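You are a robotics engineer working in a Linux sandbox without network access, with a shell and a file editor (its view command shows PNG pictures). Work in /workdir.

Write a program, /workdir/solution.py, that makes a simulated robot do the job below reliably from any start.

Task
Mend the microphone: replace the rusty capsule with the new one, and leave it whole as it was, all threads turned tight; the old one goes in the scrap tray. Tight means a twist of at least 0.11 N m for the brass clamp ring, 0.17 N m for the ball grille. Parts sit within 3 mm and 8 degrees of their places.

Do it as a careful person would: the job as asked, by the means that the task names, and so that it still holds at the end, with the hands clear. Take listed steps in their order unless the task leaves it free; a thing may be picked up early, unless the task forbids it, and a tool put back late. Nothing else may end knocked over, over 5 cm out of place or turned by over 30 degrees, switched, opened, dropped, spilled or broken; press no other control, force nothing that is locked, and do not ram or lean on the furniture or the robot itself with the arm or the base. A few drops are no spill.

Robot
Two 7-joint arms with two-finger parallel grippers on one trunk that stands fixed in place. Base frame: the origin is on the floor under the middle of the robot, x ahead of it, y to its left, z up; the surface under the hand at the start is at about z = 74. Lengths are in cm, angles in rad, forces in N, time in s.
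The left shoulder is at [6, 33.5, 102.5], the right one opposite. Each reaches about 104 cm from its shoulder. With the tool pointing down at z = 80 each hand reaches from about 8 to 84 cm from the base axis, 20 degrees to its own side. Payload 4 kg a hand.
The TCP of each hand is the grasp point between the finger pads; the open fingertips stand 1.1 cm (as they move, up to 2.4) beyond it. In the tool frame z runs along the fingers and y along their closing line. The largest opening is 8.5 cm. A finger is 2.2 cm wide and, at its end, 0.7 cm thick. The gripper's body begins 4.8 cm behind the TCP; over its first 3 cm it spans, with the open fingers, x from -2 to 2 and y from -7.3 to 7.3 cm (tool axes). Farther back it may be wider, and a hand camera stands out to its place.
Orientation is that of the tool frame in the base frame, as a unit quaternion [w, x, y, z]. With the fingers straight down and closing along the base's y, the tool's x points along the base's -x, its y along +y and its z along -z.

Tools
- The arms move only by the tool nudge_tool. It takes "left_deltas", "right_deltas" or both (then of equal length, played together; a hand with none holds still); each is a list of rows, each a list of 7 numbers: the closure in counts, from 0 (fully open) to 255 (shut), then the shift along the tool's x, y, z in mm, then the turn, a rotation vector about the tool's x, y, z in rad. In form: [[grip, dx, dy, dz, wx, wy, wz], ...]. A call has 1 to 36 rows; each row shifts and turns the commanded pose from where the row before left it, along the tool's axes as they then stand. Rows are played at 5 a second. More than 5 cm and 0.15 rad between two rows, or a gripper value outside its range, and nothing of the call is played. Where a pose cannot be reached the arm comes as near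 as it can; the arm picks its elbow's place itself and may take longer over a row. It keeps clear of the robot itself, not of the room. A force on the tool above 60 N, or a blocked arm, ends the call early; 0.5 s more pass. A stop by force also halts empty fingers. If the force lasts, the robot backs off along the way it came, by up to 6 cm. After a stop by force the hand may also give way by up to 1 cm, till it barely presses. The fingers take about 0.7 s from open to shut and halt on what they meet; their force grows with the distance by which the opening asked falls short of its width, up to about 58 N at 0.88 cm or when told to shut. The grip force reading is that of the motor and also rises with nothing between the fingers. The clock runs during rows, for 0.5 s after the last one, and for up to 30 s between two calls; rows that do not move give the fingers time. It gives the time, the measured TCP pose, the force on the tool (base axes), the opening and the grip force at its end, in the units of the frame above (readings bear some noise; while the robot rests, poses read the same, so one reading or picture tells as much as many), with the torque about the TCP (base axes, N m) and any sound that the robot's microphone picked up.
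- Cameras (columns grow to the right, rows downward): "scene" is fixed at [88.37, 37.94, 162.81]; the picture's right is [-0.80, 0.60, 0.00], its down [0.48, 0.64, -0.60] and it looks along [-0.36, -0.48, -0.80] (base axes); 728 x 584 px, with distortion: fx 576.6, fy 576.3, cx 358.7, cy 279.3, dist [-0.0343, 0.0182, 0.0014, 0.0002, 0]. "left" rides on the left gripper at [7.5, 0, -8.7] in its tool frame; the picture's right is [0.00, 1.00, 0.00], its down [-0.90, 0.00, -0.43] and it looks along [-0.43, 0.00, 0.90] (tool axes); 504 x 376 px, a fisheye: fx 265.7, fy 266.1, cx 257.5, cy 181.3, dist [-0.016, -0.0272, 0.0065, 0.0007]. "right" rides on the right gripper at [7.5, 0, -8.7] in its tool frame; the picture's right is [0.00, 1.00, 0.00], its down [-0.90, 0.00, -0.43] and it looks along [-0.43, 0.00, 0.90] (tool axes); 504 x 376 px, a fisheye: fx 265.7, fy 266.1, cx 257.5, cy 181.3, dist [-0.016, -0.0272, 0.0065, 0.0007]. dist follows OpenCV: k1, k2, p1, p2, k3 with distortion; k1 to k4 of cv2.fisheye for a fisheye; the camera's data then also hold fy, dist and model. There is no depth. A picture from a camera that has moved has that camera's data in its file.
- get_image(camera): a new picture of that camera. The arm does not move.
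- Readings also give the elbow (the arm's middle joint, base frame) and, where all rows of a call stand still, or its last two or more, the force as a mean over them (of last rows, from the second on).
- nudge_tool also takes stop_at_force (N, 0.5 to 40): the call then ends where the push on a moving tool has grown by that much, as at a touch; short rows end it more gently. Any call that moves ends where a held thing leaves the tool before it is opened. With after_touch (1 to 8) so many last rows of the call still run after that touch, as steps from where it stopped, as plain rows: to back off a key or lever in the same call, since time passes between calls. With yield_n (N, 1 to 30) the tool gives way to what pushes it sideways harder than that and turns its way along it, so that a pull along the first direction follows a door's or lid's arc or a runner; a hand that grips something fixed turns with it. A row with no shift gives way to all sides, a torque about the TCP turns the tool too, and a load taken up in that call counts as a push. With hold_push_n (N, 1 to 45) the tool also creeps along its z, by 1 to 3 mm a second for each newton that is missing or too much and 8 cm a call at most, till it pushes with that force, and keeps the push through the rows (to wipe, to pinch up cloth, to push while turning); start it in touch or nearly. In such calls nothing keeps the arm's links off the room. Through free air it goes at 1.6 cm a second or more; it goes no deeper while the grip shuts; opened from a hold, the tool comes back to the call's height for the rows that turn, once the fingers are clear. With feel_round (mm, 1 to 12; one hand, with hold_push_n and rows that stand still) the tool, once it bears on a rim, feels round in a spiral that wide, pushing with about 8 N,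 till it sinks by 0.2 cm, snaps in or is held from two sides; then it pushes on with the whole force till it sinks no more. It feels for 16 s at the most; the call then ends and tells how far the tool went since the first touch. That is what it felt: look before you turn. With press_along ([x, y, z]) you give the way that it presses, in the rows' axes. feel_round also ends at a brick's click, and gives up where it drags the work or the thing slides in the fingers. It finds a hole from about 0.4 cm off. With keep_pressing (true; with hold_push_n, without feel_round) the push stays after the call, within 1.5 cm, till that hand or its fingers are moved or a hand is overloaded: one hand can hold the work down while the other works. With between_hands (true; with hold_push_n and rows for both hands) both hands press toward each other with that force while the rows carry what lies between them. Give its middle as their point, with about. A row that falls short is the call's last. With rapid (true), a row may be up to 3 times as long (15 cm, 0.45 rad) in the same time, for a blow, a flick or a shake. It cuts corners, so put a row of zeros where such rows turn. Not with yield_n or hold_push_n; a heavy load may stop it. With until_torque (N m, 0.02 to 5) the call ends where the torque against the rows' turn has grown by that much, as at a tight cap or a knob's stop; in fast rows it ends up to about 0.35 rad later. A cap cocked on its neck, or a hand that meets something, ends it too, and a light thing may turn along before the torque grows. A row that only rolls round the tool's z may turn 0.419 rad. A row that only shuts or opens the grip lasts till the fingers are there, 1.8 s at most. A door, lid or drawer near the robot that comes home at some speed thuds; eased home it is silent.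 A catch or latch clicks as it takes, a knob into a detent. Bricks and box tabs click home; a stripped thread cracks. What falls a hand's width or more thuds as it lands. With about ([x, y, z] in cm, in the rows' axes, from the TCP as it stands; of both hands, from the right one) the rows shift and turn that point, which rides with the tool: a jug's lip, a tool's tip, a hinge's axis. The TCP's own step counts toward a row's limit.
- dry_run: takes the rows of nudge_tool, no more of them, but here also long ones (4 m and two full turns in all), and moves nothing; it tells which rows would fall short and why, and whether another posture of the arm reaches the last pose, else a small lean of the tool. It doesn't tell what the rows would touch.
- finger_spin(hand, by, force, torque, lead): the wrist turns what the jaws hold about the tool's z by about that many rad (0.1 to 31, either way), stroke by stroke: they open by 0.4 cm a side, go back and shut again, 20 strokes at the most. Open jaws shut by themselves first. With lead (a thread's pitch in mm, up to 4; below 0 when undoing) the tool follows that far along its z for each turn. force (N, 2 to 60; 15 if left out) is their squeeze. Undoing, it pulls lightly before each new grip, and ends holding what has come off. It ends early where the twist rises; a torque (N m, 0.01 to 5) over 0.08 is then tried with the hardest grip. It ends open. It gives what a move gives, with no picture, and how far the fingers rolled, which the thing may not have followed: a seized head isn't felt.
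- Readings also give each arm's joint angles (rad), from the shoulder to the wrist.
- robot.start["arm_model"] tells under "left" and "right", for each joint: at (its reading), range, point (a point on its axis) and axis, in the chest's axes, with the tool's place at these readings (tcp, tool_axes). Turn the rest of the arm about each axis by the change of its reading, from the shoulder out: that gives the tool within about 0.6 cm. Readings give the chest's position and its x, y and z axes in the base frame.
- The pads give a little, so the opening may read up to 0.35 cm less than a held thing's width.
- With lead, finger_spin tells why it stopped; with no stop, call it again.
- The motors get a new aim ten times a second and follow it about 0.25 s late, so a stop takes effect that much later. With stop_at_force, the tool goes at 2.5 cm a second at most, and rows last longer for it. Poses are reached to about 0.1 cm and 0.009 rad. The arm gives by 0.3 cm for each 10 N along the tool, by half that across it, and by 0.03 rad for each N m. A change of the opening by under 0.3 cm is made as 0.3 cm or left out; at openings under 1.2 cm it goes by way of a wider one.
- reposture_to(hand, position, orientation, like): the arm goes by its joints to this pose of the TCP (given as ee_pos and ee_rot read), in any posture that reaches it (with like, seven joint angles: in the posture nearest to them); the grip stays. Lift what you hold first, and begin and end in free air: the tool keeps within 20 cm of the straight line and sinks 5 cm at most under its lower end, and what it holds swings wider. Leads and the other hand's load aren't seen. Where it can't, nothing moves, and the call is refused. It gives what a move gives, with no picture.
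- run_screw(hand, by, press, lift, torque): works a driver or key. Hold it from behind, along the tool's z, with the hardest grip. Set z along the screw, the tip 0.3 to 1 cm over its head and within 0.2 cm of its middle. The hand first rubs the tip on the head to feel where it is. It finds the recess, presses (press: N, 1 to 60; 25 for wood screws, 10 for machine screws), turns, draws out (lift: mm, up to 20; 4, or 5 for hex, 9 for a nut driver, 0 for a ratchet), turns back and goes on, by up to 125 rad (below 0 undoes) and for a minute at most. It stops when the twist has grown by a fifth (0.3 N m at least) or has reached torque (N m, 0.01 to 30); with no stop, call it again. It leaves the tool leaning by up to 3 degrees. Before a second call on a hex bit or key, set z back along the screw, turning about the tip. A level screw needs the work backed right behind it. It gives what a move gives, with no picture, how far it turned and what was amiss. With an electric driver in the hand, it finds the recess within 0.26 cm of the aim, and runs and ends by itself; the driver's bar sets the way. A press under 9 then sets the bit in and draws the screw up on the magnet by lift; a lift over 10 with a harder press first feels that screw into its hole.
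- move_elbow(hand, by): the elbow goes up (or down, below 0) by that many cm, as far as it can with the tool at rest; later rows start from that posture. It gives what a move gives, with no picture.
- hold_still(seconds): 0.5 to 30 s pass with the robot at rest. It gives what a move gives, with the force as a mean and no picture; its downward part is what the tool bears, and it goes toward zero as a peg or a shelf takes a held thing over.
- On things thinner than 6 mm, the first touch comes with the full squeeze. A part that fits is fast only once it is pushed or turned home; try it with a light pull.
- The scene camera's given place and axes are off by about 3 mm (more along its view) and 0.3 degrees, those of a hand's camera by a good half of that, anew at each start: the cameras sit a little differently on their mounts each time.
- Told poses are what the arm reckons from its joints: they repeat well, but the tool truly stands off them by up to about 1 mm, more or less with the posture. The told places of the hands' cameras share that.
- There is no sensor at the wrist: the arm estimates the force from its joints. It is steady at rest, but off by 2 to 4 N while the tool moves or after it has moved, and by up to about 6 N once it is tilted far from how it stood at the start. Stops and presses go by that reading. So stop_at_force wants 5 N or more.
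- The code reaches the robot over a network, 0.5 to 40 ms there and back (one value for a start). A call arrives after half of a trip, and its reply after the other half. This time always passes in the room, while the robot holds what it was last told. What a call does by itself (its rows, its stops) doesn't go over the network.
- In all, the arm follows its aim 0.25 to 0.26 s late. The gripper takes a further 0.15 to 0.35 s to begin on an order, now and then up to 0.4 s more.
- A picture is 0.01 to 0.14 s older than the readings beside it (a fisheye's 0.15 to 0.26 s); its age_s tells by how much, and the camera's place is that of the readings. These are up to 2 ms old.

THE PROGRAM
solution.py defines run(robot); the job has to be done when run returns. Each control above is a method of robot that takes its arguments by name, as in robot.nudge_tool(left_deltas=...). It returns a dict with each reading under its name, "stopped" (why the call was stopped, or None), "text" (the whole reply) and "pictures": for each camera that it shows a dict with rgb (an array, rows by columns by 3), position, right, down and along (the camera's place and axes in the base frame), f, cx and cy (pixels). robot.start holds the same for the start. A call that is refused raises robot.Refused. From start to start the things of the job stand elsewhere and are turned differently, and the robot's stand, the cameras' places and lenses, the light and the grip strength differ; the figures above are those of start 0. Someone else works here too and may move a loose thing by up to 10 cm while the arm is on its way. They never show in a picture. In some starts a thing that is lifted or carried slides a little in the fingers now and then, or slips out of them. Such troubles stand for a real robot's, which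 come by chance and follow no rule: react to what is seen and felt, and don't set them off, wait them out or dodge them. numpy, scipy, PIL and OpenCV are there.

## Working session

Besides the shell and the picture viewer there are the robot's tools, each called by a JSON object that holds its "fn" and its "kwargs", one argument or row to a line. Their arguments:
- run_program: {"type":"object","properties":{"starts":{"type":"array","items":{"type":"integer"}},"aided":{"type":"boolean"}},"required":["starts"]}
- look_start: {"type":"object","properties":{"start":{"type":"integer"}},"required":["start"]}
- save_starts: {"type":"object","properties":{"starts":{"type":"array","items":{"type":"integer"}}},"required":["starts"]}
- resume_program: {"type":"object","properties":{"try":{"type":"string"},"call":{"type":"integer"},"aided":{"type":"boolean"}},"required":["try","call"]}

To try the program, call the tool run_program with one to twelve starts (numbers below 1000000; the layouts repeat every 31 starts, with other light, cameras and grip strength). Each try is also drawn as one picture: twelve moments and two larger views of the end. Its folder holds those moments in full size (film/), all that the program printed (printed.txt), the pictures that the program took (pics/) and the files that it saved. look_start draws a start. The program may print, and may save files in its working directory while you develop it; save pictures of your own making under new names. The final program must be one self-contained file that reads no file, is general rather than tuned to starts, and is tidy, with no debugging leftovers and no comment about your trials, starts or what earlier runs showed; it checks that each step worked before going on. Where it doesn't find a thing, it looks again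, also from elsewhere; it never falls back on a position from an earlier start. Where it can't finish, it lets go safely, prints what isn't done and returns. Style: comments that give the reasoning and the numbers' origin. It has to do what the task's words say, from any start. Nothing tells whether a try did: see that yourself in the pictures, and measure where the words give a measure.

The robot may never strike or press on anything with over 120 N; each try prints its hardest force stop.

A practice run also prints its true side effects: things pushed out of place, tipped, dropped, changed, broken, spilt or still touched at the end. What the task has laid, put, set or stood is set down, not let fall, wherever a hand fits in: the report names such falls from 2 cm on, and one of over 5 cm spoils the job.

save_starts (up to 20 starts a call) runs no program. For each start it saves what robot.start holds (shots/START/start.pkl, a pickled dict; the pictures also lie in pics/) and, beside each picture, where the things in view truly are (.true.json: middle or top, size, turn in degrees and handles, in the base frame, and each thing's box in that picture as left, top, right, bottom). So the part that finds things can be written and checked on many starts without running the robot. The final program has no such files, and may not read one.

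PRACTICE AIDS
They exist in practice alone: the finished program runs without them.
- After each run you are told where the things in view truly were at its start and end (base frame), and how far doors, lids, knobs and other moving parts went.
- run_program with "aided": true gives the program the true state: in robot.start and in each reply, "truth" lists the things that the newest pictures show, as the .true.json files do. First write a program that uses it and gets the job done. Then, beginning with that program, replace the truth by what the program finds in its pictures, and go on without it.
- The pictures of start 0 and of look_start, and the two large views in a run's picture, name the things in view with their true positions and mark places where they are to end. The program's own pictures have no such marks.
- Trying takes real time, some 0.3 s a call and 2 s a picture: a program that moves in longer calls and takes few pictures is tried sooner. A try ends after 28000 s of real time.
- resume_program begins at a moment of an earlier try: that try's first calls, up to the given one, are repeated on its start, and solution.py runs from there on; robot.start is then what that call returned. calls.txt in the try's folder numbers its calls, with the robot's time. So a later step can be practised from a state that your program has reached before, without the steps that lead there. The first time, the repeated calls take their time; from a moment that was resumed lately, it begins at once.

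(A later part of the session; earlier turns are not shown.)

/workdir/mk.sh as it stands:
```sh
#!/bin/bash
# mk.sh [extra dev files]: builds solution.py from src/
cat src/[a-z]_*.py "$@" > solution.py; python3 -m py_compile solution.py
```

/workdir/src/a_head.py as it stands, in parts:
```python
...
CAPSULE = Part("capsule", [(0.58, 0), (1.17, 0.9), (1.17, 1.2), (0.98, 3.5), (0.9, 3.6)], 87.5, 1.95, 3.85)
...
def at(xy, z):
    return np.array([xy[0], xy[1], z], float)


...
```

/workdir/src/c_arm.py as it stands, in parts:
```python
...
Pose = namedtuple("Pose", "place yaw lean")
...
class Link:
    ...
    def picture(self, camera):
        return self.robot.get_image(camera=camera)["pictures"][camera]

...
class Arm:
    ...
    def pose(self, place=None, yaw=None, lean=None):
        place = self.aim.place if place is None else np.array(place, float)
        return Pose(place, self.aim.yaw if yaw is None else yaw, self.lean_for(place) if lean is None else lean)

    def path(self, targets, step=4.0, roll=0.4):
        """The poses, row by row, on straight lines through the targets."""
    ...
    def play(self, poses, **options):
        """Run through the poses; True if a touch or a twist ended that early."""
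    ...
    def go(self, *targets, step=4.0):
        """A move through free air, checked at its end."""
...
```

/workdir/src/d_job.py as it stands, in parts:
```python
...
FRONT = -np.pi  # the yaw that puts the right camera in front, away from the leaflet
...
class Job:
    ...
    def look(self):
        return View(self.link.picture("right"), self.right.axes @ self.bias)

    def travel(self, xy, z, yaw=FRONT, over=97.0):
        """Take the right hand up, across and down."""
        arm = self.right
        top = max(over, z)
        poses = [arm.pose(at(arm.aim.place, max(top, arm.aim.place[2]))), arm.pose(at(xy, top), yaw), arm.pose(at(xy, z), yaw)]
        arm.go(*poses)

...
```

```bash
cd /workdir && cat src/c_arm.py src/d_job.py
```

```text
# ---------------------------------------------------------------------------------------- moving

DOWN = np.diag([-1.0, 1.0, -1.0])  # the tool's axes with the fingers down, at yaw 0
HAND = 31.0  # from the wrist to the TCP, by the arm's model
REACH = 72.8  # from the shoulder to the wrist; stretched straight it is 73.5
ROLL_END = 2.85  # the wrist rolls 3.05 rad either way

# The tool is turned by yaw about the vertical and then tipped over by the rotation vector lean.
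Pose = namedtuple("Pose", "place yaw lean")


class Trouble(Exception):
    """A step didn't work out."""


def axes_of(pose):
    return rot(pose.lean) @ rot([0, 0, pose.yaw]) @ DOWN


class Link:
    """The robot with its latest readings."""

    def __init__(self, robot):
        self.robot, self.now = robot, robot.start

    def call(self, control, **arguments):
        self.now = getattr(self.robot, control)(**arguments)
        return self.now

    def picture(self, camera):
        return self.robot.get_image(camera=camera)["pictures"][camera]

    def heard(self, sound):
        return any(line.startswith("heard") and sound in line for line in self.now["text"].split("\n"))


class Arm:
    """One arm. Rows count from the commanded pose, not the measured one, so that pose is kept here."""

    def __init__(self, link, side):
        self.link, self.side, self.grip = link, side, 0.0
        self.shoulder = np.array([6.0, 33.0 if side == "left" else -33.0, 102.5])
        self.aim = Pose(self.place, 0.0, np.zeros(3))
        self.take_measured_pose()

    def reading(self, name):
        return np.array(self.link.now[f"{self.side}_{name}"], float)

    place = property(lambda self: self.reading("ee_pos"))
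    force = property(lambda self: self.reading("contact_force"))
    twist = property(lambda self: self.reading("torque")[2])
    opening = property(lambda self: float(self.reading("opening")))
    axes = property(lambda self: Rotation.from_quat(np.roll(self.reading("ee_rot"), -1)).as_matrix())

    def take_measured_pose(self):
        yaw = self.aim.yaw + rotvec((rot(self.aim.lean).T @ self.axes) @ (rot([0, 0, self.aim.yaw]) @ DOWN).T)[2]
        self.aim = Pose(self.place, yaw, rotvec(self.axes @ (rot([0, 0, yaw]) @ DOWN).T))

    def yaw_at(self, roll):
        """The yaw at which the right wrist stands at this roll."""
        return self.aim.yaw + roll - self.reading("joint angles")[6]

    def lean_for(self, place, reach=REACH):
        """The least lean toward the shoulder that brings a place within reach."""
        out = unit(at(place - self.shoulder, 0))
        for angle in np.arange(0, 0.95, 0.004):
            lean = angle * np.cross(out, [0, 0, 1])
            if np.linalg.norm(place + rot(lean) @ [0, 0, HAND] - self.shoulder) <= reach:
                break
        return lean

    def pose(self, place=None, yaw=None, lean=None):
        place = self.aim.place if place is None else np.array(place, float)
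        return Pose(place, self.aim.yaw if yaw is None else yaw, self.lean_for(place) if lean is None else lean)

    def path(self, targets, step=4.0, roll=0.4):
        """The poses, row by row, on straight lines through the targets."""
        poses, start = [], self.aim
        for end in targets:
            tip, turn = np.linalg.norm(end.lean - start.lean), abs(end.yaw - start.yaw)
            # Only a row that does nothing but roll may turn by more than 0.15 rad.
            count = max(np.linalg.norm(end.place - start.place) / step,
                        turn / roll if tip < 1e-9 else np.hypot(tip, turn) / min(roll, 0.12))
            count = max(1, int(np.ceil(count - 1e-6)))
            poses += [Pose(*(a + (b - a) * (i + 1) / count for a, b in zip(start, end))) for i in range(count)]
            start = end
        return poses

    def rows(self, poses):
        return [[self.grip, *(10 * axes_of(a).T @ (b.place - a.place)).tolist(),
                 *np.round(rotvec(axes_of(a).T @ axes_of(b)), 7).tolist()]
                for a, b in zip([self.aim] + poses, poses)]

    def play(self, poses, **options):
        """Run through the poses; True if a touch or a twist ended that early."""
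        for first in range(0, len(poses), 36):
            batch = poses[first:first + 36]
            if self.link.call("nudge_tool", **{f"{self.side}_deltas": self.rows(batch)}, **options)["stopped"]:
                self.take_stop([self.aim] + batch)
                return True
            self.aim = batch[-1]
        return False

    def take_stop(self, poses):
        """After a stop the commanded pose lies on the rows' line, as far along as the tool got."""
        place, axes = self.place, self.axes
        line = [Pose(*(a + (b - a) * t for a, b in zip(start, end)))
                for start, end in zip(poses, poses[1:]) for t in np.linspace(0, 1, 21)]
        self.aim = min(line, key=lambda pose: np.linalg.norm(pose.place - place) ** 2
                       + 9 * np.linalg.norm(rotvec(axes.T @ axes_of(pose))) ** 2)

    def go(self, *targets, step=4.0):
        """A move through free air, checked at its end."""
        if self.play(self.path(targets, step)):
            raise Trouble(f"the {self.side} arm was stopped: {self.link.now['stopped']}")
        miss = np.linalg.norm(self.place - self.aim.place) + 10 * np.linalg.norm(rotvec(self.axes.T @ axes_of(self.aim)))
        if miss > 1.0:
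            self.take_measured_pose()
            raise Trouble(f"the {self.side} arm fell short of {np.round(targets[-1].place, 1)}")

    def shift(self, by, step=1.0, **options):
        """A short straight move that may be in touch with something."""
        return self.play(self.path([self.aim._replace(place=self.aim.place + by)], step), **options)

    def set_jaws(self, width):
        self.grip = float(np.clip(255 * (1 - width / 8.5), 0, 255))
        self.play([self.aim])

    def squeeze(self, width, force):
        """The jaws press with 66 N for each cm that they are told to close beyond a thing's width."""
        self.set_jaws(width - force / 66 if force < 58 else 0)
        return self.holds(width)

    def holds(self, width):
        return abs(self.opening - width) < 0.25 and self.reading("finger_force") > 4


# --------------------------------------------------------------------------------------- the job

HOLD_Z = 83.3  # the left hand's grip: clear of the stand below and of the right fingers above
HANDLE_WIDTH = 3.17  # at that height
SIDEWAYS = dict(yaw=np.pi / 2, lean=np.array([-np.pi / 2, 0, 0]))  # fingers toward -y, camera on top
FRONT = -np.pi  # the yaw that puts the right camera in front, away from the leaflet
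CLEAR = 92.6  # over this height the foot of a carried part is clear of the opened microphone
PITCH = 0.09  # of both threads
UP = np.array([0.0, 0.0, 1.0])


class Job:
    def __init__(self, robot):
        self.link = Link(robot)
        self.left, self.right = Arm(self.link, "left"), Arm(self.link, "right")
        self.bias = np.zeros(3)  # how far the right camera sits off its told place, in the tool's axes
        self.axis = None  # the microphone's axis, as the right arm reckons places
        self.left_offset = np.zeros(2)  # what the left arm reckons differently
        self.block = self.tray = None
        self.parked = {}

    # Looking

    def look(self):
        return View(self.link.picture("right"), self.right.axes @ self.bias)

    def travel(self, xy, z, yaw=FRONT, over=97.0):
        """Take the right hand up, across and down."""
        arm = self.right
        top = max(over, z)
        poses = [arm.pose(at(arm.aim.place, max(top, arm.aim.place[2]))), arm.pose(at(xy, top), yaw), arm.pose(at(xy, z), yaw)]
        arm.go(*poses)

    def overview(self, offset=(3, -8)):
        self.travel(self.axis + offset, 103)
        return self.look()

    def survey(self):
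        """Find the stand roughly from afar, then the stand, block and tray from above."""
        pictures = self.link.now["pictures"]
        rough = [View(pictures[camera]).find_stand() for camera in ("scene", "right", "left")]
        self.axis = next((xy for xy in rough if xy is not None), np.array([62.0, -4.0]))
        self.left.go(self.left.pose([45, 42, 115], np.pi / 2, np.zeros(3)))
        self.right.go(self.right.pose(at(self.right.place, 112), FRONT), self.right.pose(at(self.axis + (3, -8), 110)))
        view = self.overview()
        self.axis = view.find_stand()
        if self.axis is None:
            raise Trouble("the microphone wasn't found")
        self.note(view)
        self.map = view

    def note(self, view):
        block, tray = view.find_block(), view.find_tray()
        self.block, self.tray = block or self.block, tray or self.tray

    def sight(self, solid, guess):
        xy, _, quality = self.look().fit(solid, guess, reach=0.6)
        if quality < 0.25:
            raise Trouble("the microphone's head wasn't seen")
        return xy

    def calibrate(self):
        """Two looks from opposite sides: their mean is the axis, half their difference the camera's error."""
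        solid = turned(GRILLE.outline, GRILLE.seat)
        self.travel(self.axis, 93.5)
        first, axes = self.sight(solid, self.axis), self.right.axes
        self.right.go(self.right.pose(yaw=FRONT + np.pi))
        second = self.sight(solid, self.axis)
        self.axis = (first + second) / 2
        self.bias += axes.T @ at(self.axis - first, 0)

    # Holding the handle

    def take_handle(self, solid):
        left = self.left
        x, y = self.axis + self.left_offset
        left.go(left.pose([x, y + 20, 110], np.pi / 2, SIDEWAYS["lean"] / 2),
                left.pose([x, y + 12, 96], **SIDEWAYS), left.pose([x, y + 9, HOLD_Z], **SIDEWAYS))
        before = self.sight(solid, self.axis)
        x, y = before + self.left_offset
        left.go(left.pose([x, y, HOLD_Z], **SIDEWAYS), step=2)
        left.set_jaws(HANDLE_WIDTH + 0.6)
        if not left.squeeze(HANDLE_WIDTH, 58):
            raise Trouble("the left hand missed the handle")
        # Pressed into its stand with about 8 N, the handle stays seated when a part is pulled lightly.
        left.shift(-0.45 * UP)
        for _ in range(3):
            self.axis = self.sight(solid, before)
            if np.linalg.norm(self.axis - before) < 0.08:
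                break
            # The handle tips about its foot; the grip is a good half as high over that as the head.
            left.shift(at(0.6 * (before - self.axis), 0))
        self.left_offset = left.aim.place[:2] - self.axis

    def release_handle(self):
        left = self.left
        left.shift(0.45 * UP)
        left.set_jaws(8.5)
        x, y, _ = left.aim.place
        left.go(left.pose([x, y + 9, HOLD_Z], **SIDEWAYS), left.pose([x, y + 12, 96], **SIDEWAYS),
                left.pose([x, y + 20, 110], np.pi / 2, SIDEWAYS["lean"] / 2),
                left.pose([45, 42, 115], np.pi / 2, np.zeros(3)))

    # Parts on the table

    def free_spot(self, view):
        """The nearest place to the right of the microphone with room for a part and the fingers."""
        bare = view.plan(view.table) > 0.5
        bare = cv2.morphologyEx(bare.astype(np.uint8), cv2.MORPH_CLOSE, np.ones((3, 3), np.uint8))
        room = cv2.distanceTransform(bare, cv2.DIST_L2, 5) * CELL
        for xy in self.parked.values():
            room = np.minimum(room, np.linalg.norm(PLAN - xy, axis=2) - 3)
        away = PLAN - self.axis
        distance = np.linalg.norm(away, axis=2)
        allowed = ((distance > 14) & (away[..., 0] > -3) & (away[..., 1] < -6)
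                   & (np.linalg.norm(PLAN - self.right.shoulder[:2], axis=2) < 69))
        cost = np.where(allowed & (room > 4), distance + 8 * np.maximum(0, 5.5 - room), np.inf)
        if not np.isfinite(cost.min()):
            raise Trouble("no free place on the table")
        return PLAN[np.unravel_index(cost.argmin(), cost.shape)]

    def park(self, part):
        arm = self.right
        spot = self.free_spot(self.map)
        self.travel(spot, TABLE + part.hold + 7, over=CLEAR + part.hold)
        self.look()
        arm.go(arm.pose(at(spot, TABLE + part.hold + 1.5)))
        arm.shift(-2.6 * UP, step=0.3, stop_at_force=5)
        arm.set_jaws(part.width + 2)
        self.parked[part.name] = spot

    def fetch(self, part):
        arm = self.right
        arm.grip = 0.0
        if part is CAPSULE:
            xy, foot = self.block[0], TABLE + 0.9
        else:
            xy, foot = self.parked[part.name], TABLE
        self.travel(xy, 88)
        view = self.look()
        if part is CAPSULE:
            xy, yaw = view.find_block()
        else:
            xy = view.find_part(part, xy)
        if xy is None:
            raise Trouble(f"the {part.name} wasn't found")
        arm.go(arm.pose(at(xy, 88)), arm.pose(at(xy, foot + part.hold + 3.5)))
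        if part is CAPSULE:
            xy, _, quality = self.look().fit(box(BLOCK), xy, yaw)
        else:
            xy, _, quality = self.look().fit(turned(part.outline, TABLE), xy)
        arm.grip = 255 * (1 - (part.width + 2) / 8.5)
        arm.go(arm.pose(at(xy, arm.aim.place[2])), arm.pose(at(xy, foot + part.hold)), step=1.2)
        # Two grips at right angles put the part on the tool's axis.
        arm.squeeze(part.width, 15)
        arm.set_jaws(part.width + 1.2)
        arm.go(arm.pose(yaw=max(FRONT - np.pi / 2, arm.yaw_at(-2.95))))
        if not arm.squeeze(part.width, 58 if part is CAPSULE else 35):
            raise Trouble(f"the {part.name} wasn't gripped")
        self.parked.pop(part.name, None)
        arm.shift(3 * UP)
        self.look()

    # Work on the microphone

    def straddle(self, part, yaw):
        arm = self.right
        arm.grip = 255 * (1 - (part.width + 2) / 8.5)
        self.travel(self.axis, 95.5, yaw, over=95.5)
        arm.go(arm.pose(at(self.axis, part.seat + part.hold)), step=1.5)

    def comes_free(self):
        """Pull lightly; a part that is still on its thread keeps the hand from rising."""
        arm = self.right
        before = arm.place[2]
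        arm.shift(0.4 * UP, step=0.2)
        if arm.place[2] - before > 0.27:
            return True
        arm.shift(-0.4 * UP)
        return False

    def unscrew(self, part):
        arm = self.right
        z = part.seat + part.hold
        self.straddle(part, arm.yaw_at(-2.3))
        done = 0.0
        for _ in range(6):
            arm.go(arm.pose(at(self.axis, z + PITCH * done / (2 * np.pi)), arm.yaw_at(-ROLL_END)))
            if not arm.squeeze(part.width, 32):
                raise Trouble(f"the {part.name} wasn't gripped")
            angle = arm.yaw_at(ROLL_END) - arm.aim.yaw
            # Drawn up by 1.5 mm, the part rises as it leaves its thread; resting on it, it would catch.
            lifted = arm.aim._replace(place=arm.aim.place + 0.15 * UP, yaw=arm.aim.yaw + 0.3)
            end = arm.aim._replace(place=lifted.place + PITCH * angle / (2 * np.pi) * UP, yaw=arm.aim.yaw + angle)
            arm.play(arm.path([lifted], roll=0.15) + arm.path([end])[1:])
            done += angle
            if done > 3 * np.pi and self.comes_free():
                return self.lift_off(part)
            arm.set_jaws(part.width + 1.2)
        raise Trouble(f"the {part.name} doesn't come off")

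    def lift_off(self, part):
        arm = self.right
        arm.go(arm.pose(at(self.axis, CLEAR + part.hold)), step=1.0)
        if not arm.holds(part.width):
            raise Trouble(f"the {part.name} was lost")

    def take_off(self, part):
        self.straddle(part, FRONT)
        if not self.right.squeeze(part.width, 32):
            raise Trouble(f"the {part.name} wasn't gripped")
        self.lift_off(part)

    def both(self, right_by, left_by, count):
        ends = [arm.aim._replace(place=arm.aim.place + by * UP) for arm, by in ((self.right, right_by), (self.left, left_by))]
        paths = [arm.path([end], abs(by) / count) for arm, end, by in zip((self.right, self.left), ends, (right_by, left_by))]
        self.link.call("nudge_tool", right_deltas=self.right.rows(paths[0]), left_deltas=self.left.rows(paths[1]))
        self.right.aim, self.left.aim = ends

    def pull_capsule(self):
        arm = self.right
        self.straddle(CAPSULE, FRONT)
        if not arm.squeeze(CAPSULE.width, 58):
            raise Trouble("the rusty capsule wasn't gripped")
        for count in range(1, 9):
            self.both(0.25, -0.2, 2)
            if self.link.heard("pop"):
                break
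        else:
            raise Trouble("the rusty capsule doesn't come out")
        self.both(0.5, 0.2 * count, 4)
        self.lift_off(CAPSULE)

    def scrap(self):
        arm = self.right
        middle = self.tray[0]
        high = at(middle, 92)
        arm.go(arm.pose(at(self.axis, 99), FRONT), arm.pose(at(middle, 99), lean=arm.lean_for(at(middle, 99), 70)),
               arm.pose(high, lean=arm.lean_for(high, 70)))
        self.note(self.look())
        middle = self.tray[0]
        floor = at(middle, TABLE + 0.4)
        lean = arm.lean_for(floor + (CAPSULE.hold + 2) * UP, 70)
        place = floor + rot(lean) @ (CAPSULE.hold * UP)
        arm.go(arm.pose(place + 6 * UP, lean=lean), arm.pose(place + 1.5 * UP, lean=lean))
        arm.shift(-2.6 * UP, step=0.3, stop_at_force=5)
        arm.set_jaws(CAPSULE.width + 1.6)
        arm.go(arm.pose(place + 5 * UP, lean=lean), arm.pose(high, lean=arm.lean_for(high, 70)))
        self.look()
        arm.go(arm.pose(at(middle, 99), lean=arm.lean_for(at(middle, 99), 70)), arm.pose(at(self.axis, 99)))

    def lower_on(self, part, yaw, top):
        """Lower a held part along the axis till it bears on something; top is where it could first touch."""
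        arm = self.right
        self.travel(self.axis, CLEAR + part.hold, yaw, over=CLEAR + part.hold)
        arm.go(arm.pose(at(self.axis, top + part.hold + 0.4)), step=1.5)
        self.link.picture("left")
        arm.play(arm.path([arm.pose(at(self.axis, (top + part.seat) / 2 + part.hold)), arm.pose(at(self.axis, part.seat + part.hold - 0.6))], 0.3), stop_at_force=6)
        return arm.place[2] - part.hold - part.seat

    def insert_capsule(self):
        arm = self.right
        high = self.lower_on(CAPSULE, FRONT, 88.4)
        if high > 0.45:
            raise Trouble("the new capsule didn't enter")
        for count in range(1, 9):
            arm.shift(-0.25 * UP, step=0.125)
            if self.link.heard("snap") or arm.force[2] > 35:
                break
        arm.shift((0.25 * count) * UP)
        arm.set_jaws(CAPSULE.width + 2)

    def put_on(self, part):
        high = self.lower_on(part, FRONT, 91.1)
        if high > 0.3:
            raise Trouble(f"the {part.name} didn't go down")
        self.right.set_jaws(part.width + 2)

    def screw_on(self, part, top, target):
        arm = self.right
        high = self.lower_on(part, 0.0, top)
        if high > 0.5:
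            raise Trouble(f"the {part.name} didn't go down")
        z, done = arm.place[2] - 0.1, 0.0
        for _ in range(5):
            angle = arm.aim.yaw - arm.yaw_at(-ROLL_END)
            start = arm.aim.yaw
            end = Pose(at(self.axis, z - PITCH * (done + angle) / (2 * np.pi)), start - angle, arm.aim.lean)
            stopped = arm.play(arm.path([end], roll=0.4 if done < 7 else 0.15), until_torque=0.25)
            done += start - arm.aim.yaw
            if stopped:
                break
            arm.set_jaws(part.width + 1.2)
            arm.go(arm.pose(yaw=arm.yaw_at(ROLL_END)))
            arm.squeeze(part.width, 25)
        arm.set_jaws(part.width + 1.2)
        arm.go(arm.pose(yaw=arm.aim.yaw + 0.5 if arm.aim.yaw < -2 else arm.aim.yaw - 0.5))
        arm.squeeze(part.width, 40)
        for _ in range(12):
            arm.play([arm.aim._replace(yaw=arm.aim.yaw - 0.025)])
            if arm.twist > target:
                break
        arm.set_jaws(part.width + 2)

    def run(self):
        self.survey()
        self.calibrate()
        self.take_handle(turned(GRILLE.outline, GRILLE.seat))
        self.unscrew(GRILLE)
        self.park(GRILLE)
        self.take_off(FILTER)
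        self.park(FILTER)
        self.unscrew(RING)
        self.park(RING)
        self.pull_capsule()
        self.release_handle()
        self.scrap()
        self.right.grip = 0.0
        self.travel(self.axis, 91.5)
        self.take_handle(turned(NECK, 0))
        self.fetch(CAPSULE)
        self.insert_capsule()
        self.fetch(RING)
        self.screw_on(RING, 91.1, 0.35)
        self.fetch(FILTER)
        self.put_on(FILTER)
        self.fetch(GRILLE)
        self.screw_on(GRILLE, 91.8, 0.42)
        self.release_handle()
        self.overview()


def run(robot):
    job = Job(robot)
    try:
        job.run()
    except Trouble as trouble:
        print("Not done:", trouble)
```

```bash
cd /workdir && cat dev/log.py dev/mont.py dev/t1.py; ls runs shots dev
```

```text
# ---- dev logging (not part of the solution)
import time as _time, pickle as _pickle, traceback as _tb, sys as _sys
_LOG = open('log.txt', 'w')
def _w(s): _LOG.write(s + '\n'); _LOG.flush()
def _where():
    f, names = _sys._getframe(2), []
    while f:
        if isinstance(f.f_locals.get('self'), Job) and not f.f_code.co_name.startswith(('<', '_')) and f.f_code.co_name != 'run':
            p = f.f_locals.get('part')
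            names.append(f.f_code.co_name + (':' + p.name.split()[-1] if p else ''))
        f = f.f_back
    return '/'.join(names[::-1])
def _truth(r):
    S = {'ball grille': 'G', 'black pop filter': 'F', 'brass clamp ring': 'R', 'rusty capsule': 'O', 'new capsule': 'N', 'microphone handle': 'H', 'service stand': 'S', 'capsule block': 'B', 'scrap tray': 'T', 'microphone leaflet': 'L'}
    return ' '.join(f"{S.get(t['name'], t['name'])}{t['centre']}y{t['yaw']:.0f}t{t['tilt']}".replace(' ', '') for t in r.get('truth', []) if 'centre' in t)
_N = [0]; _J = []
_call, _picture, _fit = Link.call, Link.picture, View.fit
def _logcall(self, control, **a):
    r = _call(self, control, **a); _N[0] += 1
    s = f"#{_N[0]} t={r['clock']:.1f} {_where()}"
    for side in ('right', 'left'):
        if side + '_deltas' in a or (side == 'right' and control != 'nudge_tool'):
            s += f" {side[0].upper()} p={r[side+'_ee_pos']} j7={r[side+'_joint angles'][6]:.2f} f={r[side+'_contact_force']} tz={r[side+'_torque'][2]} w={r[side+'_opening']} ff={r[side+'_finger_force']}".replace(', ', ',')
    if 'left_deltas' not in a: s += f" Lz={r['left_ee_pos'][2]} Lfz={r['left_contact_force'][2]} Ltz={r['left_torque'][2]}"
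    if r['stopped']: s += ' STOP ' + r['stopped'][:70]
    for l in r['text'].split('\n'):
        if not l.startswith(('left', 'right', 'chest', 'clock', 'stopped')): s += ' {' + l[:150] + '}'
    _w(s); _J.append((_N[0], _where(), r['left_joint angles'], r['right_joint angles']))
    return r
def _logpic(self, camera):
    r = self.robot.get_image(camera=camera); _N[0] += 1
    p = r['pictures'][camera]
    _w(f"#{_N[0]} PIC {camera} {_where()} {_truth(r)}")
    _pickle.dump({'pic': p, 'now': {k: v for k, v in self.now.items() if k not in ('pictures', 'arm_model')}, 'truth': r.get('truth'), 'where': _where()}, open(f'p{_N[0]:03d}.pkl', 'wb'))
    return p
def _logfit(self, solid, xy, *a, **k):
    out = _fit(self, solid, xy, *a, **k)
    _w(f"     fit {_sys._getframe(1).f_code.co_name} {np.round(xy,2)} -> {np.round(out[0],2)} q={out[2]:.2f}")
    return out
Link.call, Link.picture, View.fit = _logcall, _logpic, _logfit
_run = run
def run(robot):
    t0, c0 = _time.time(), _time.process_time()
    _w('start ' + _truth(robot.start))
    try: _run(robot)
    except Exception: print(_tb.format_exc()[-900:])
    _pickle.dump({'J': _J, 'model': robot.start.get('arm_model')}, open('joints.pk', 'wb'))
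    print(f'real {_time.time()-t0:.0f} s, cpu {_time.process_time()-c0:.0f} s')
import sys,pickle,cv2,numpy as np,glob,os
def load(f):
    if f.endswith('.pkl'):
        return pickle.load(open(f,'rb'))['pic']['rgb'][:,:,::-1].copy()
    return cv2.imread(f)
def mont(fs,out='v/a.png',cols=2,scale=2,crop=None):
    ims=[]
    for f in fs:
        im=load(f)
        if crop: im=im[crop[1]:crop[3],crop[0]:crop[2]]
        im=cv2.resize(im,None,fx=scale,fy=scale,interpolation=cv2.INTER_CUBIC if scale>1 else cv2.INTER_AREA)
        cv2.putText(im,os.path.basename(f)[:-4],(5,15),0,.5,(0,255,255),1)
        ims.append(im)
    H=max(i.shape[0] for i in ims);W=max(i.shape[1] for i in ims)
    ims=[cv2.copyMakeBorder(i,0,H-i.shape[0],0,W-i.shape[1],0) for i in ims]
    while len(ims)%cols: ims.append(np.zeros_like(ims[0]))
    cv2.imwrite(out,np.vstack([np.hstack(ims[i:i+cols]) for i in range(0,len(ims),cols)]))
if __name__=='__main__':
    import argparse
    a=argparse.ArgumentParser();a.add_argument('fs',nargs='+');a.add_argument('-c',type=int,default=2);a.add_argument('-s',type=float,default=2);a.add_argument('-r');a.add_argument('-o',default='v/a.png')
    a=a.parse_args()
    mont(a.fs,a.o,a.c,a.s,list(map(int,a.r.split(','))) if a.r else None)
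import pickle,json,time
exec(open('src/a_head.py').read()+open('src/b_view.py').read())
for s in range(31):
    d=pickle.load(open(f'shots/{s}/start.pkl','rb'))
    T={}
    for c in ['scene','left','right']:
        for t in json.load(open(f'shots/{s}/pics/000_{c}.true.json'))['things']:
            if 'centre' in t: T[t['name']]=t
    line=f'{s:2d}'
    for c in ['scene','right']:
        t0=time.time()
        v=View(d['pictures'][c])
        def e(x,n):
            if x is None: return '  none'
            if isinstance(x,tuple): x=x[0]
            return f"{np.linalg.norm(x-T[n]['centre'][:2]):6.2f}" if n in T else '     ?'
        line+=f" | {c} {e(v.find_stand(),'ball grille')} {e(v.find_block(),'new capsule')} {e(v.find_tray(),'scrap tray')}"
    print(line, f'{time.time()-t0:.2f}')
dev:
cam.py
e1.py
e2.py
e3.py
lib.py
log.py
mont.py
t1.py

runs:
003_start0
004_start0
005_start0
006_start0
007_start0
008_start0
009_start0
010_start0
011_start0
012_start0
013_start0
014_start0
015_start0
016_start0

shots:
0
1
10
11
12
13
14
15
16
17
18
19
2
20
21
22
23
24
25
26
27
28
29
3
30
4
5
6
7
8
9
```

```bash
cd /workdir && cat > solution.py <<'EOF'
import time
def run(robot):
    s=1
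    for row in ([0,0,0,1,0,0,.4],[0,0,0,2,0,0,.4],[0,0,0,5,0,0,.4],[0,0,0,-20,0,0,.4],[0,.1,0,0,0,0,.4],[0,1,0,0,0,0,.4],[0,5,0,0,0,0,.4],[0,0,0,0,.001,0,.4],[0,0,0,0,.02,0,.4]):
        row=list(row); row[6]*=s
        try:
            t=time.time()
            r=robot.nudge_tool(right_deltas=[row]); print(row,'ok',r['clock'],time.time()-t); s=-s
        except robot.Refused as e:
            print(row,'refused',str(e)[:300])
    t=time.time()
    r=robot.hold_still(seconds=10); print(r['clock'],time.time()-t)
    t=time.time()
    r=robot.get_image(camera='right'); print(time.time()-t)
    print(r.keys()); print(r['text'])
EOF
```

```text
(no output)
```

{"fn": "run_program", "kwargs": {
  "starts": [0],
  "aided": true
}}

```text
start 0: the program ran to its end; ended at 15 s after 11 calls; force stops 0; side effects: none; picture: runs/017_start0/film.png
truly, at the start (base frame, cm): new capsule middle [55.9, -19.2, 76.7], turned 54.0 degrees; ball grille middle [59.0, -4.0, 89.7], turned 90.0 degrees; scrap tray top [57.3, 21.6, 74.4], turned 82.0 degrees; microphone leaflet middle [33.9, -12.4, 87.3], turned 89.0 degrees; microphone handle middle [59.0, -4.0, 82.0], turned 90.0 degrees; scrap tray middle [57.3, 21.6, 75.2], turned 82.0 degrees
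truly, at the end (base frame, cm): new capsule middle [55.9, -19.2, 76.7], turned 54.0 degrees; ball grille middle [59.0, -4.0, 89.7], turned 90.0 degrees; scrap tray top [57.3, 21.6, 74.4], turned 82.0 degrees; microphone leaflet middle [33.9, -12.4, 87.3], turned 89.0 degrees; microphone handle middle [59.0, -4.0, 82.0], turned 90.0 degrees; scrap tray middle [57.3, 21.6, 75.2], turned 82.0 degrees
[0, 0, 0, 1, 0, 0, 0.4] ok 1.1 2.2233548164367676
[0, 0, 0, 2, 0, 0, -0.4] refused row 1 steps farther than a row can; nothing moved
[0, 0, 0, 5, 0, 0, -0.4] refused row 1 steps farther than a row can; nothing moved
[0, 0, 0, -20, 0, 0, -0.4] refused row 1 steps farther than a row can; nothing moved
[0, 0.1, 0, 0, 0, 0, -0.4] ok 2.1 2.106062173843384
[0, 1, 0, 0, 0, 0, 0.4] ok 3.0 1.7565083503723145
[0, 5, 0, 0, 0, 0, -0.4] refused row 1 steps farther than a row can; nothing moved
[0, 0, 0, 0, 0.001, 0, -0.4] ok 3.9 1.9214956760406494
[0, 0, 0, 0, 0.02, 0, 0.4] ok 4.8 2.2780332565307617
15.3 20.543537855148315
1.8158938884735107
dict_keys(['stopped', 'text', 'taken', 'truth', 'pictures'])
taken
```

```bash
cd /workdir && python3 - <<'EOF'
s=open('src/c_arm.py').read()
old=s[s.index("            tip, turn = np.linalg.norm"):s.index("            poses += [Pose(*(a + (b - a) * (i + 1)")]
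new='''            way, tip = np.linalg.norm(end.place - start.place), np.linalg.norm(end.lean - start.lean)
            turn = abs(end.yaw - start.yaw)
            # A row may turn by 0.15 rad, or roll by 0.419 rad if it shifts by no more than 1 mm.
            count = min(max(way / step, (tip + turn) / min(roll, 0.14)),
                        max(way / 0.09, turn / roll, tip / 0.005))
            count = max(1, int(np.ceil(count - 1e-6)))
'''
s=s.replace(old,new)
open('src/c_arm.py','w').write(s)
s=open('src/d_job.py').read()
s=s.replace("arm.play(arm.path([lifted], roll=0.15) + arm.path([end])[1:])","arm.play(arm.path([lifted, end]))")
s=s.replace("""        poses = [arm.pose(at(arm.aim.place, max(top, arm.aim.place[2]))), arm.pose(at(xy, top), yaw), arm.pose(at(xy, z), yaw)]
""","""        poses = [arm.pose(at(arm.aim.place, max(top, arm.aim.place[2]))), arm.pose(at(arm.aim.place, max(top, arm.aim.place[2])), yaw), arm.pose(at(xy, top), yaw), arm.pose(at(xy, z), yaw)]
""")
open('src/d_job.py','w').write(s)
EOF
./mk.sh dev/log.py
```

```text
(no output)
```

{"fn": "run_program", "kwargs": {
  "starts": [0],
  "aided": true
}}

```text
start 0: the program ran to its end; ended at 20 s after 7 calls; force stops 0; side effects: none; picture: runs/018_start0/film.png
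truly, at the start (base frame, cm): new capsule middle [55.9, -19.2, 76.7], turned 54.0 degrees; ball grille middle [59.0, -4.0, 89.7], turned 90.0 degrees; scrap tray top [57.3, 21.6, 74.4], turned 82.0 degrees; microphone leaflet middle [33.9, -12.4, 87.3], turned 89.0 degrees; microphone handle middle [59.0, -4.0, 82.0], turned 90.0 degrees; scrap tray middle [57.3, 21.6, 75.2], turned 82.0 degrees
truly, at the end (base frame, cm): new capsule middle [55.9, -19.2, 76.7], turned 54.0 degrees; ball grille middle [59.0, -4.0, 89.7], turned 90.0 degrees; scrap tray top [57.3, 21.6, 74.4], turned 82.0 degrees; microphone handle middle [59.0, -4.0, 82.0], turned 90.0 degrees; service stand middle [59.0, -4.0, 76.8], turned 90.0 degrees; capsule block middle [55.9, -19.2, 74.9], turned 54.0 degrees; microphone leaflet middle [33.9, -12.4, 87.3], turned 89.0 degrees; scrap tray middle [57.3, 21.6, 75.2], turned 82.0 degrees
Not done: the microphone's head wasn't seen
real 47 s, cpu 1 s
```

```bash
cd /workdir && cat runs/018_start0/log.txt; python3 dev/mont.py runs/018_start0/p*.pkl -s 2
```

```text
start N[55.9,-19.2,76.7]y54t0 G[59.0,-4.0,89.7]y90t0 L[33.9,-12.4,87.3]y89t0 H[59.0,-4.0,82.0]y90t0 T[57.3,21.6,75.2]y82t0
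     fit find_stand [59.5 -3.5] -> [58.9  -4.06] q=0.88
     fit find_stand [58.  -4.5] -> [58.83 -4.11] q=0.89
     fit find_stand [57.75 -3.75] -> [58.56 -4.23] q=0.68
#1 t=3.3 survey L p=[44.92,42.01,115.06] j7=1.77 f=[-0.4,-1.2,0.2] tz=0.15 w=8.52 ff=0.1
#2 t=11.1 survey R p=[49.8,-13.78,110.86] j7=1.25 f=[-1.1,-0.8,0.2] tz=-0.02 w=8.52 ff=0.1 Lz=115.05 Lfz=0.3 Ltz=0.07
#3 t=13.6 survey R p=[61.82,-12.03,109.87] j7=2.65 f=[0.4,-0.4,-0.2] tz=0.08 w=8.52 ff=0.0 Lz=115.05 Lfz=0.1 Ltz=0.08
#4 t=17.9 survey/overview/travel R p=[61.84,-12.06,102.99] j7=-0.17 f=[-2.1,-0.2,-0.7] tz=-0.01 w=8.52 ff=0.1 Lz=115.04 Lfz=-0.1 Ltz=0.09
#5 PIC right survey/overview/look N[55.9,-19.2,76.7]y54t0 G[59.0,-4.0,89.7]y90t0 H[59.0,-4.0,82.0]y90t0 S[59.0,-4.0,76.8]y90t0 B[55.9,-19.2,74.9]y54t0 L[33.9,-12.4,87.3]y89t0 T[57.3,21.6,75.2]y82t0
     fit find_stand [59.5 -4. ] -> [58.96 -3.59] q=0.82
     fit find_box [ 55.65 -18.89] -> [ 55.56 -19.03] q=0.69
     fit find_box [ 40.5 -64.5] -> [ 40.48 -67.53] q=0.28
     fit find_box [57.16 22.5 ] -> [57.33 22.23] q=0.61
#6 t=19.8 calibrate/travel R p=[58.95,-3.58,93.45] j7=-0.29 f=[1.3,1.1,1.0] tz=-0.01 w=8.52 ff=0.4 Lz=115.05 Lfz=-0.5 Ltz=0.03
#7 PIC right calibrate/sight/look N[55.9,-19.2,76.7]y54t0 G[59.0,-4.0,89.7]y90t0 H[59.0,-4.0,82.0]y90t0 S[59.0,-4.0,76.8]y90t0 B[55.9,-19.2,74.9]y54t0 L[33.9,-12.4,87.3]y89t0 T[57.3,21.6,75.2]y82t0
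     fit sight [58.96 -3.59] -> [58.2  -3.48] q=0.21
```

View /workdir/v/a.png

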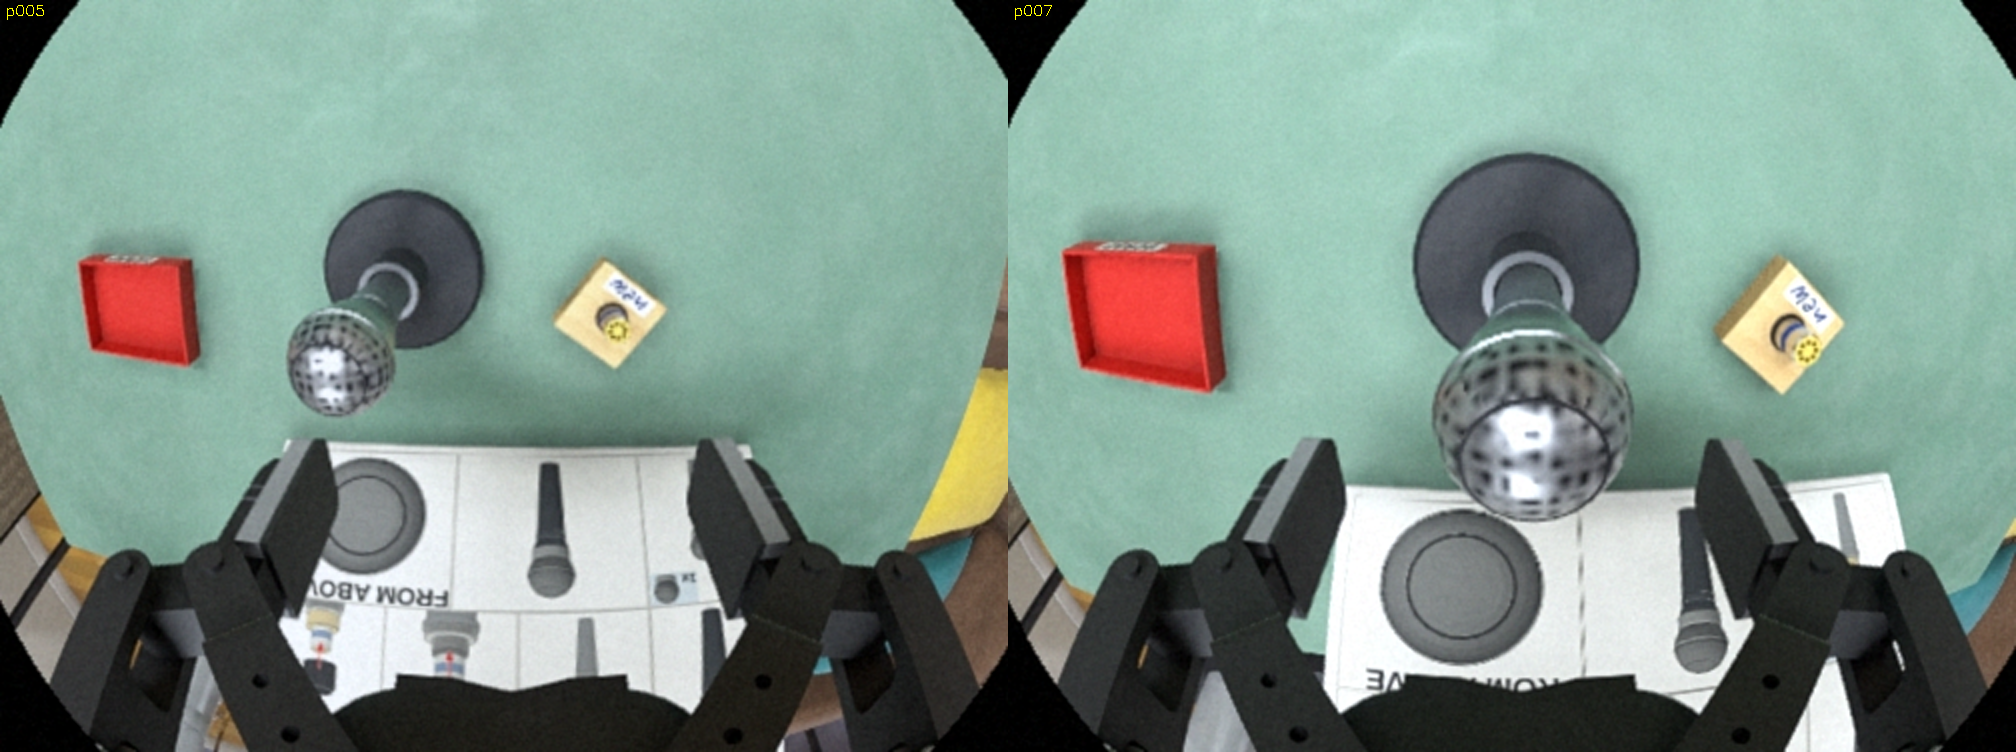

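```bash
cd /workdir && cat > dev/truth.py <<'EOF'


# ---- dev: axis from truth
def _sight(self, solid, guess):
    self.look()
    T = {t['name']: t for t in _LAST[0] if 'centre' in t}
    for n in ('ball grille', 'black pop filter', 'rusty capsule', 'new capsule', 'brass clamp ring', 'microphone handle'):
        if n in T and np.linalg.norm(np.array(T[n]['centre'][:2]) - guess) < 2 and T[n]['centre'][2] > 80:
            return np.array(T[n]['centre'][:2])
    return guess
Job.sight = _sight
_straddle = Job.straddle
def _str(self, part, yaw):
    self.right.grip = 0.
    self.travel(self.axis, 95.5, FRONT, over=95.5)
    self.right.go(self.right.pose(at(self.axis, 94 if part is not CAPSULE else 94)))
    self.look(); self.link.picture('left')
    self.right.go(self.right.pose(yaw=FRONT + np.pi)); self.look()
    _straddle(self, part, yaw)
Job.straddle = _str
EOF
python3 - <<'EOF'
s=open('dev/log.py').read()
s=s.replace("_N = [0]; _J = []","_N = [0]; _J = []; _LAST = [[]]")
s=s.replace("    p = r['pictures'][camera]\n","    p = r['pictures'][camera]; _LAST[0] = r.get('truth', [])\n")
open('dev/log.py','w').write(s)
s=open('src/d_job.py').read()
s=s.replace("self.right.pose(at(self.axis + (3, -8), 110)))","self.right.pose(at(self.axis + (3, -8), 110), FRONT))")
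open('src/d_job.py','w').write(s)
EOF
./mk.sh dev/log.py dev/truth.py
```

```text
(no output)
```

{"fn": "run_program", "kwargs": {
  "starts": [0],
  "aided": true
}}

```text
start 0: the program ran to its end; ended at 237 s after 133 calls; force stops 0; side effects: mr handle is still touched; picture: runs/019_start0/film.png
truly, at the start (base frame, cm): new capsule middle [55.9, -19.2, 76.7], turned 54.0 degrees; ball grille middle [59.0, -4.0, 89.7], turned 90.0 degrees; scrap tray top [57.3, 21.6, 74.4], turned 82.0 degrees; microphone leaflet middle [33.9, -12.4, 87.3], turned 89.0 degrees; microphone handle middle [59.0, -4.0, 82.0], turned 90.0 degrees; scrap tray middle [57.3, 21.6, 75.2], turned 82.0 degrees
truly, at the end (base frame, cm): black pop filter middle [63.2, -23.4, 75.4], turned 92.0 degrees; new capsule middle [55.9, -19.2, 76.7], turned 54.0 degrees; brass clamp ring middle [73.8, -20.8, 74.7], turned 74.0 degrees; ball grille middle [67.0, -15.7, 76.9], turned -31.0 degrees; rusty capsule middle [57.4, 21.9, 76.2], turned 92.0 degrees; microphone handle middle [58.9, -4.1, 82.0], turned 91.0 degrees; service stand middle [59.0, -4.0, 76.8], turned 90.0 degrees; capsule block middle [55.9, -19.2, 74.9], turned 54.0 degrees; microphone leaflet middle [33.9, -12.4, 87.3], turned 89.0 degrees; scrap tray middle [57.4, 21.7, 75.2], turned 82.0 degrees
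Traceback (most recent call last):
  File "solution.py", line 776, in run
    try: _run(robot)
         ~~~~^^^^^^^
  File "solution.py", line 727, in run
    job.run()
    ~~~~~~~^^
  File "solution.py", line 712, in run
    self.fetch(CAPSULE)
    ~~~~~~~~~~^^^^^^^^^
  File "solution.py", line 533, in fetch
    xy, yaw = view.find_block()
    ^^^^^^^
TypeError: cannot unpack non-iterable NoneType object

real 1003 s, cpu 3 s
```

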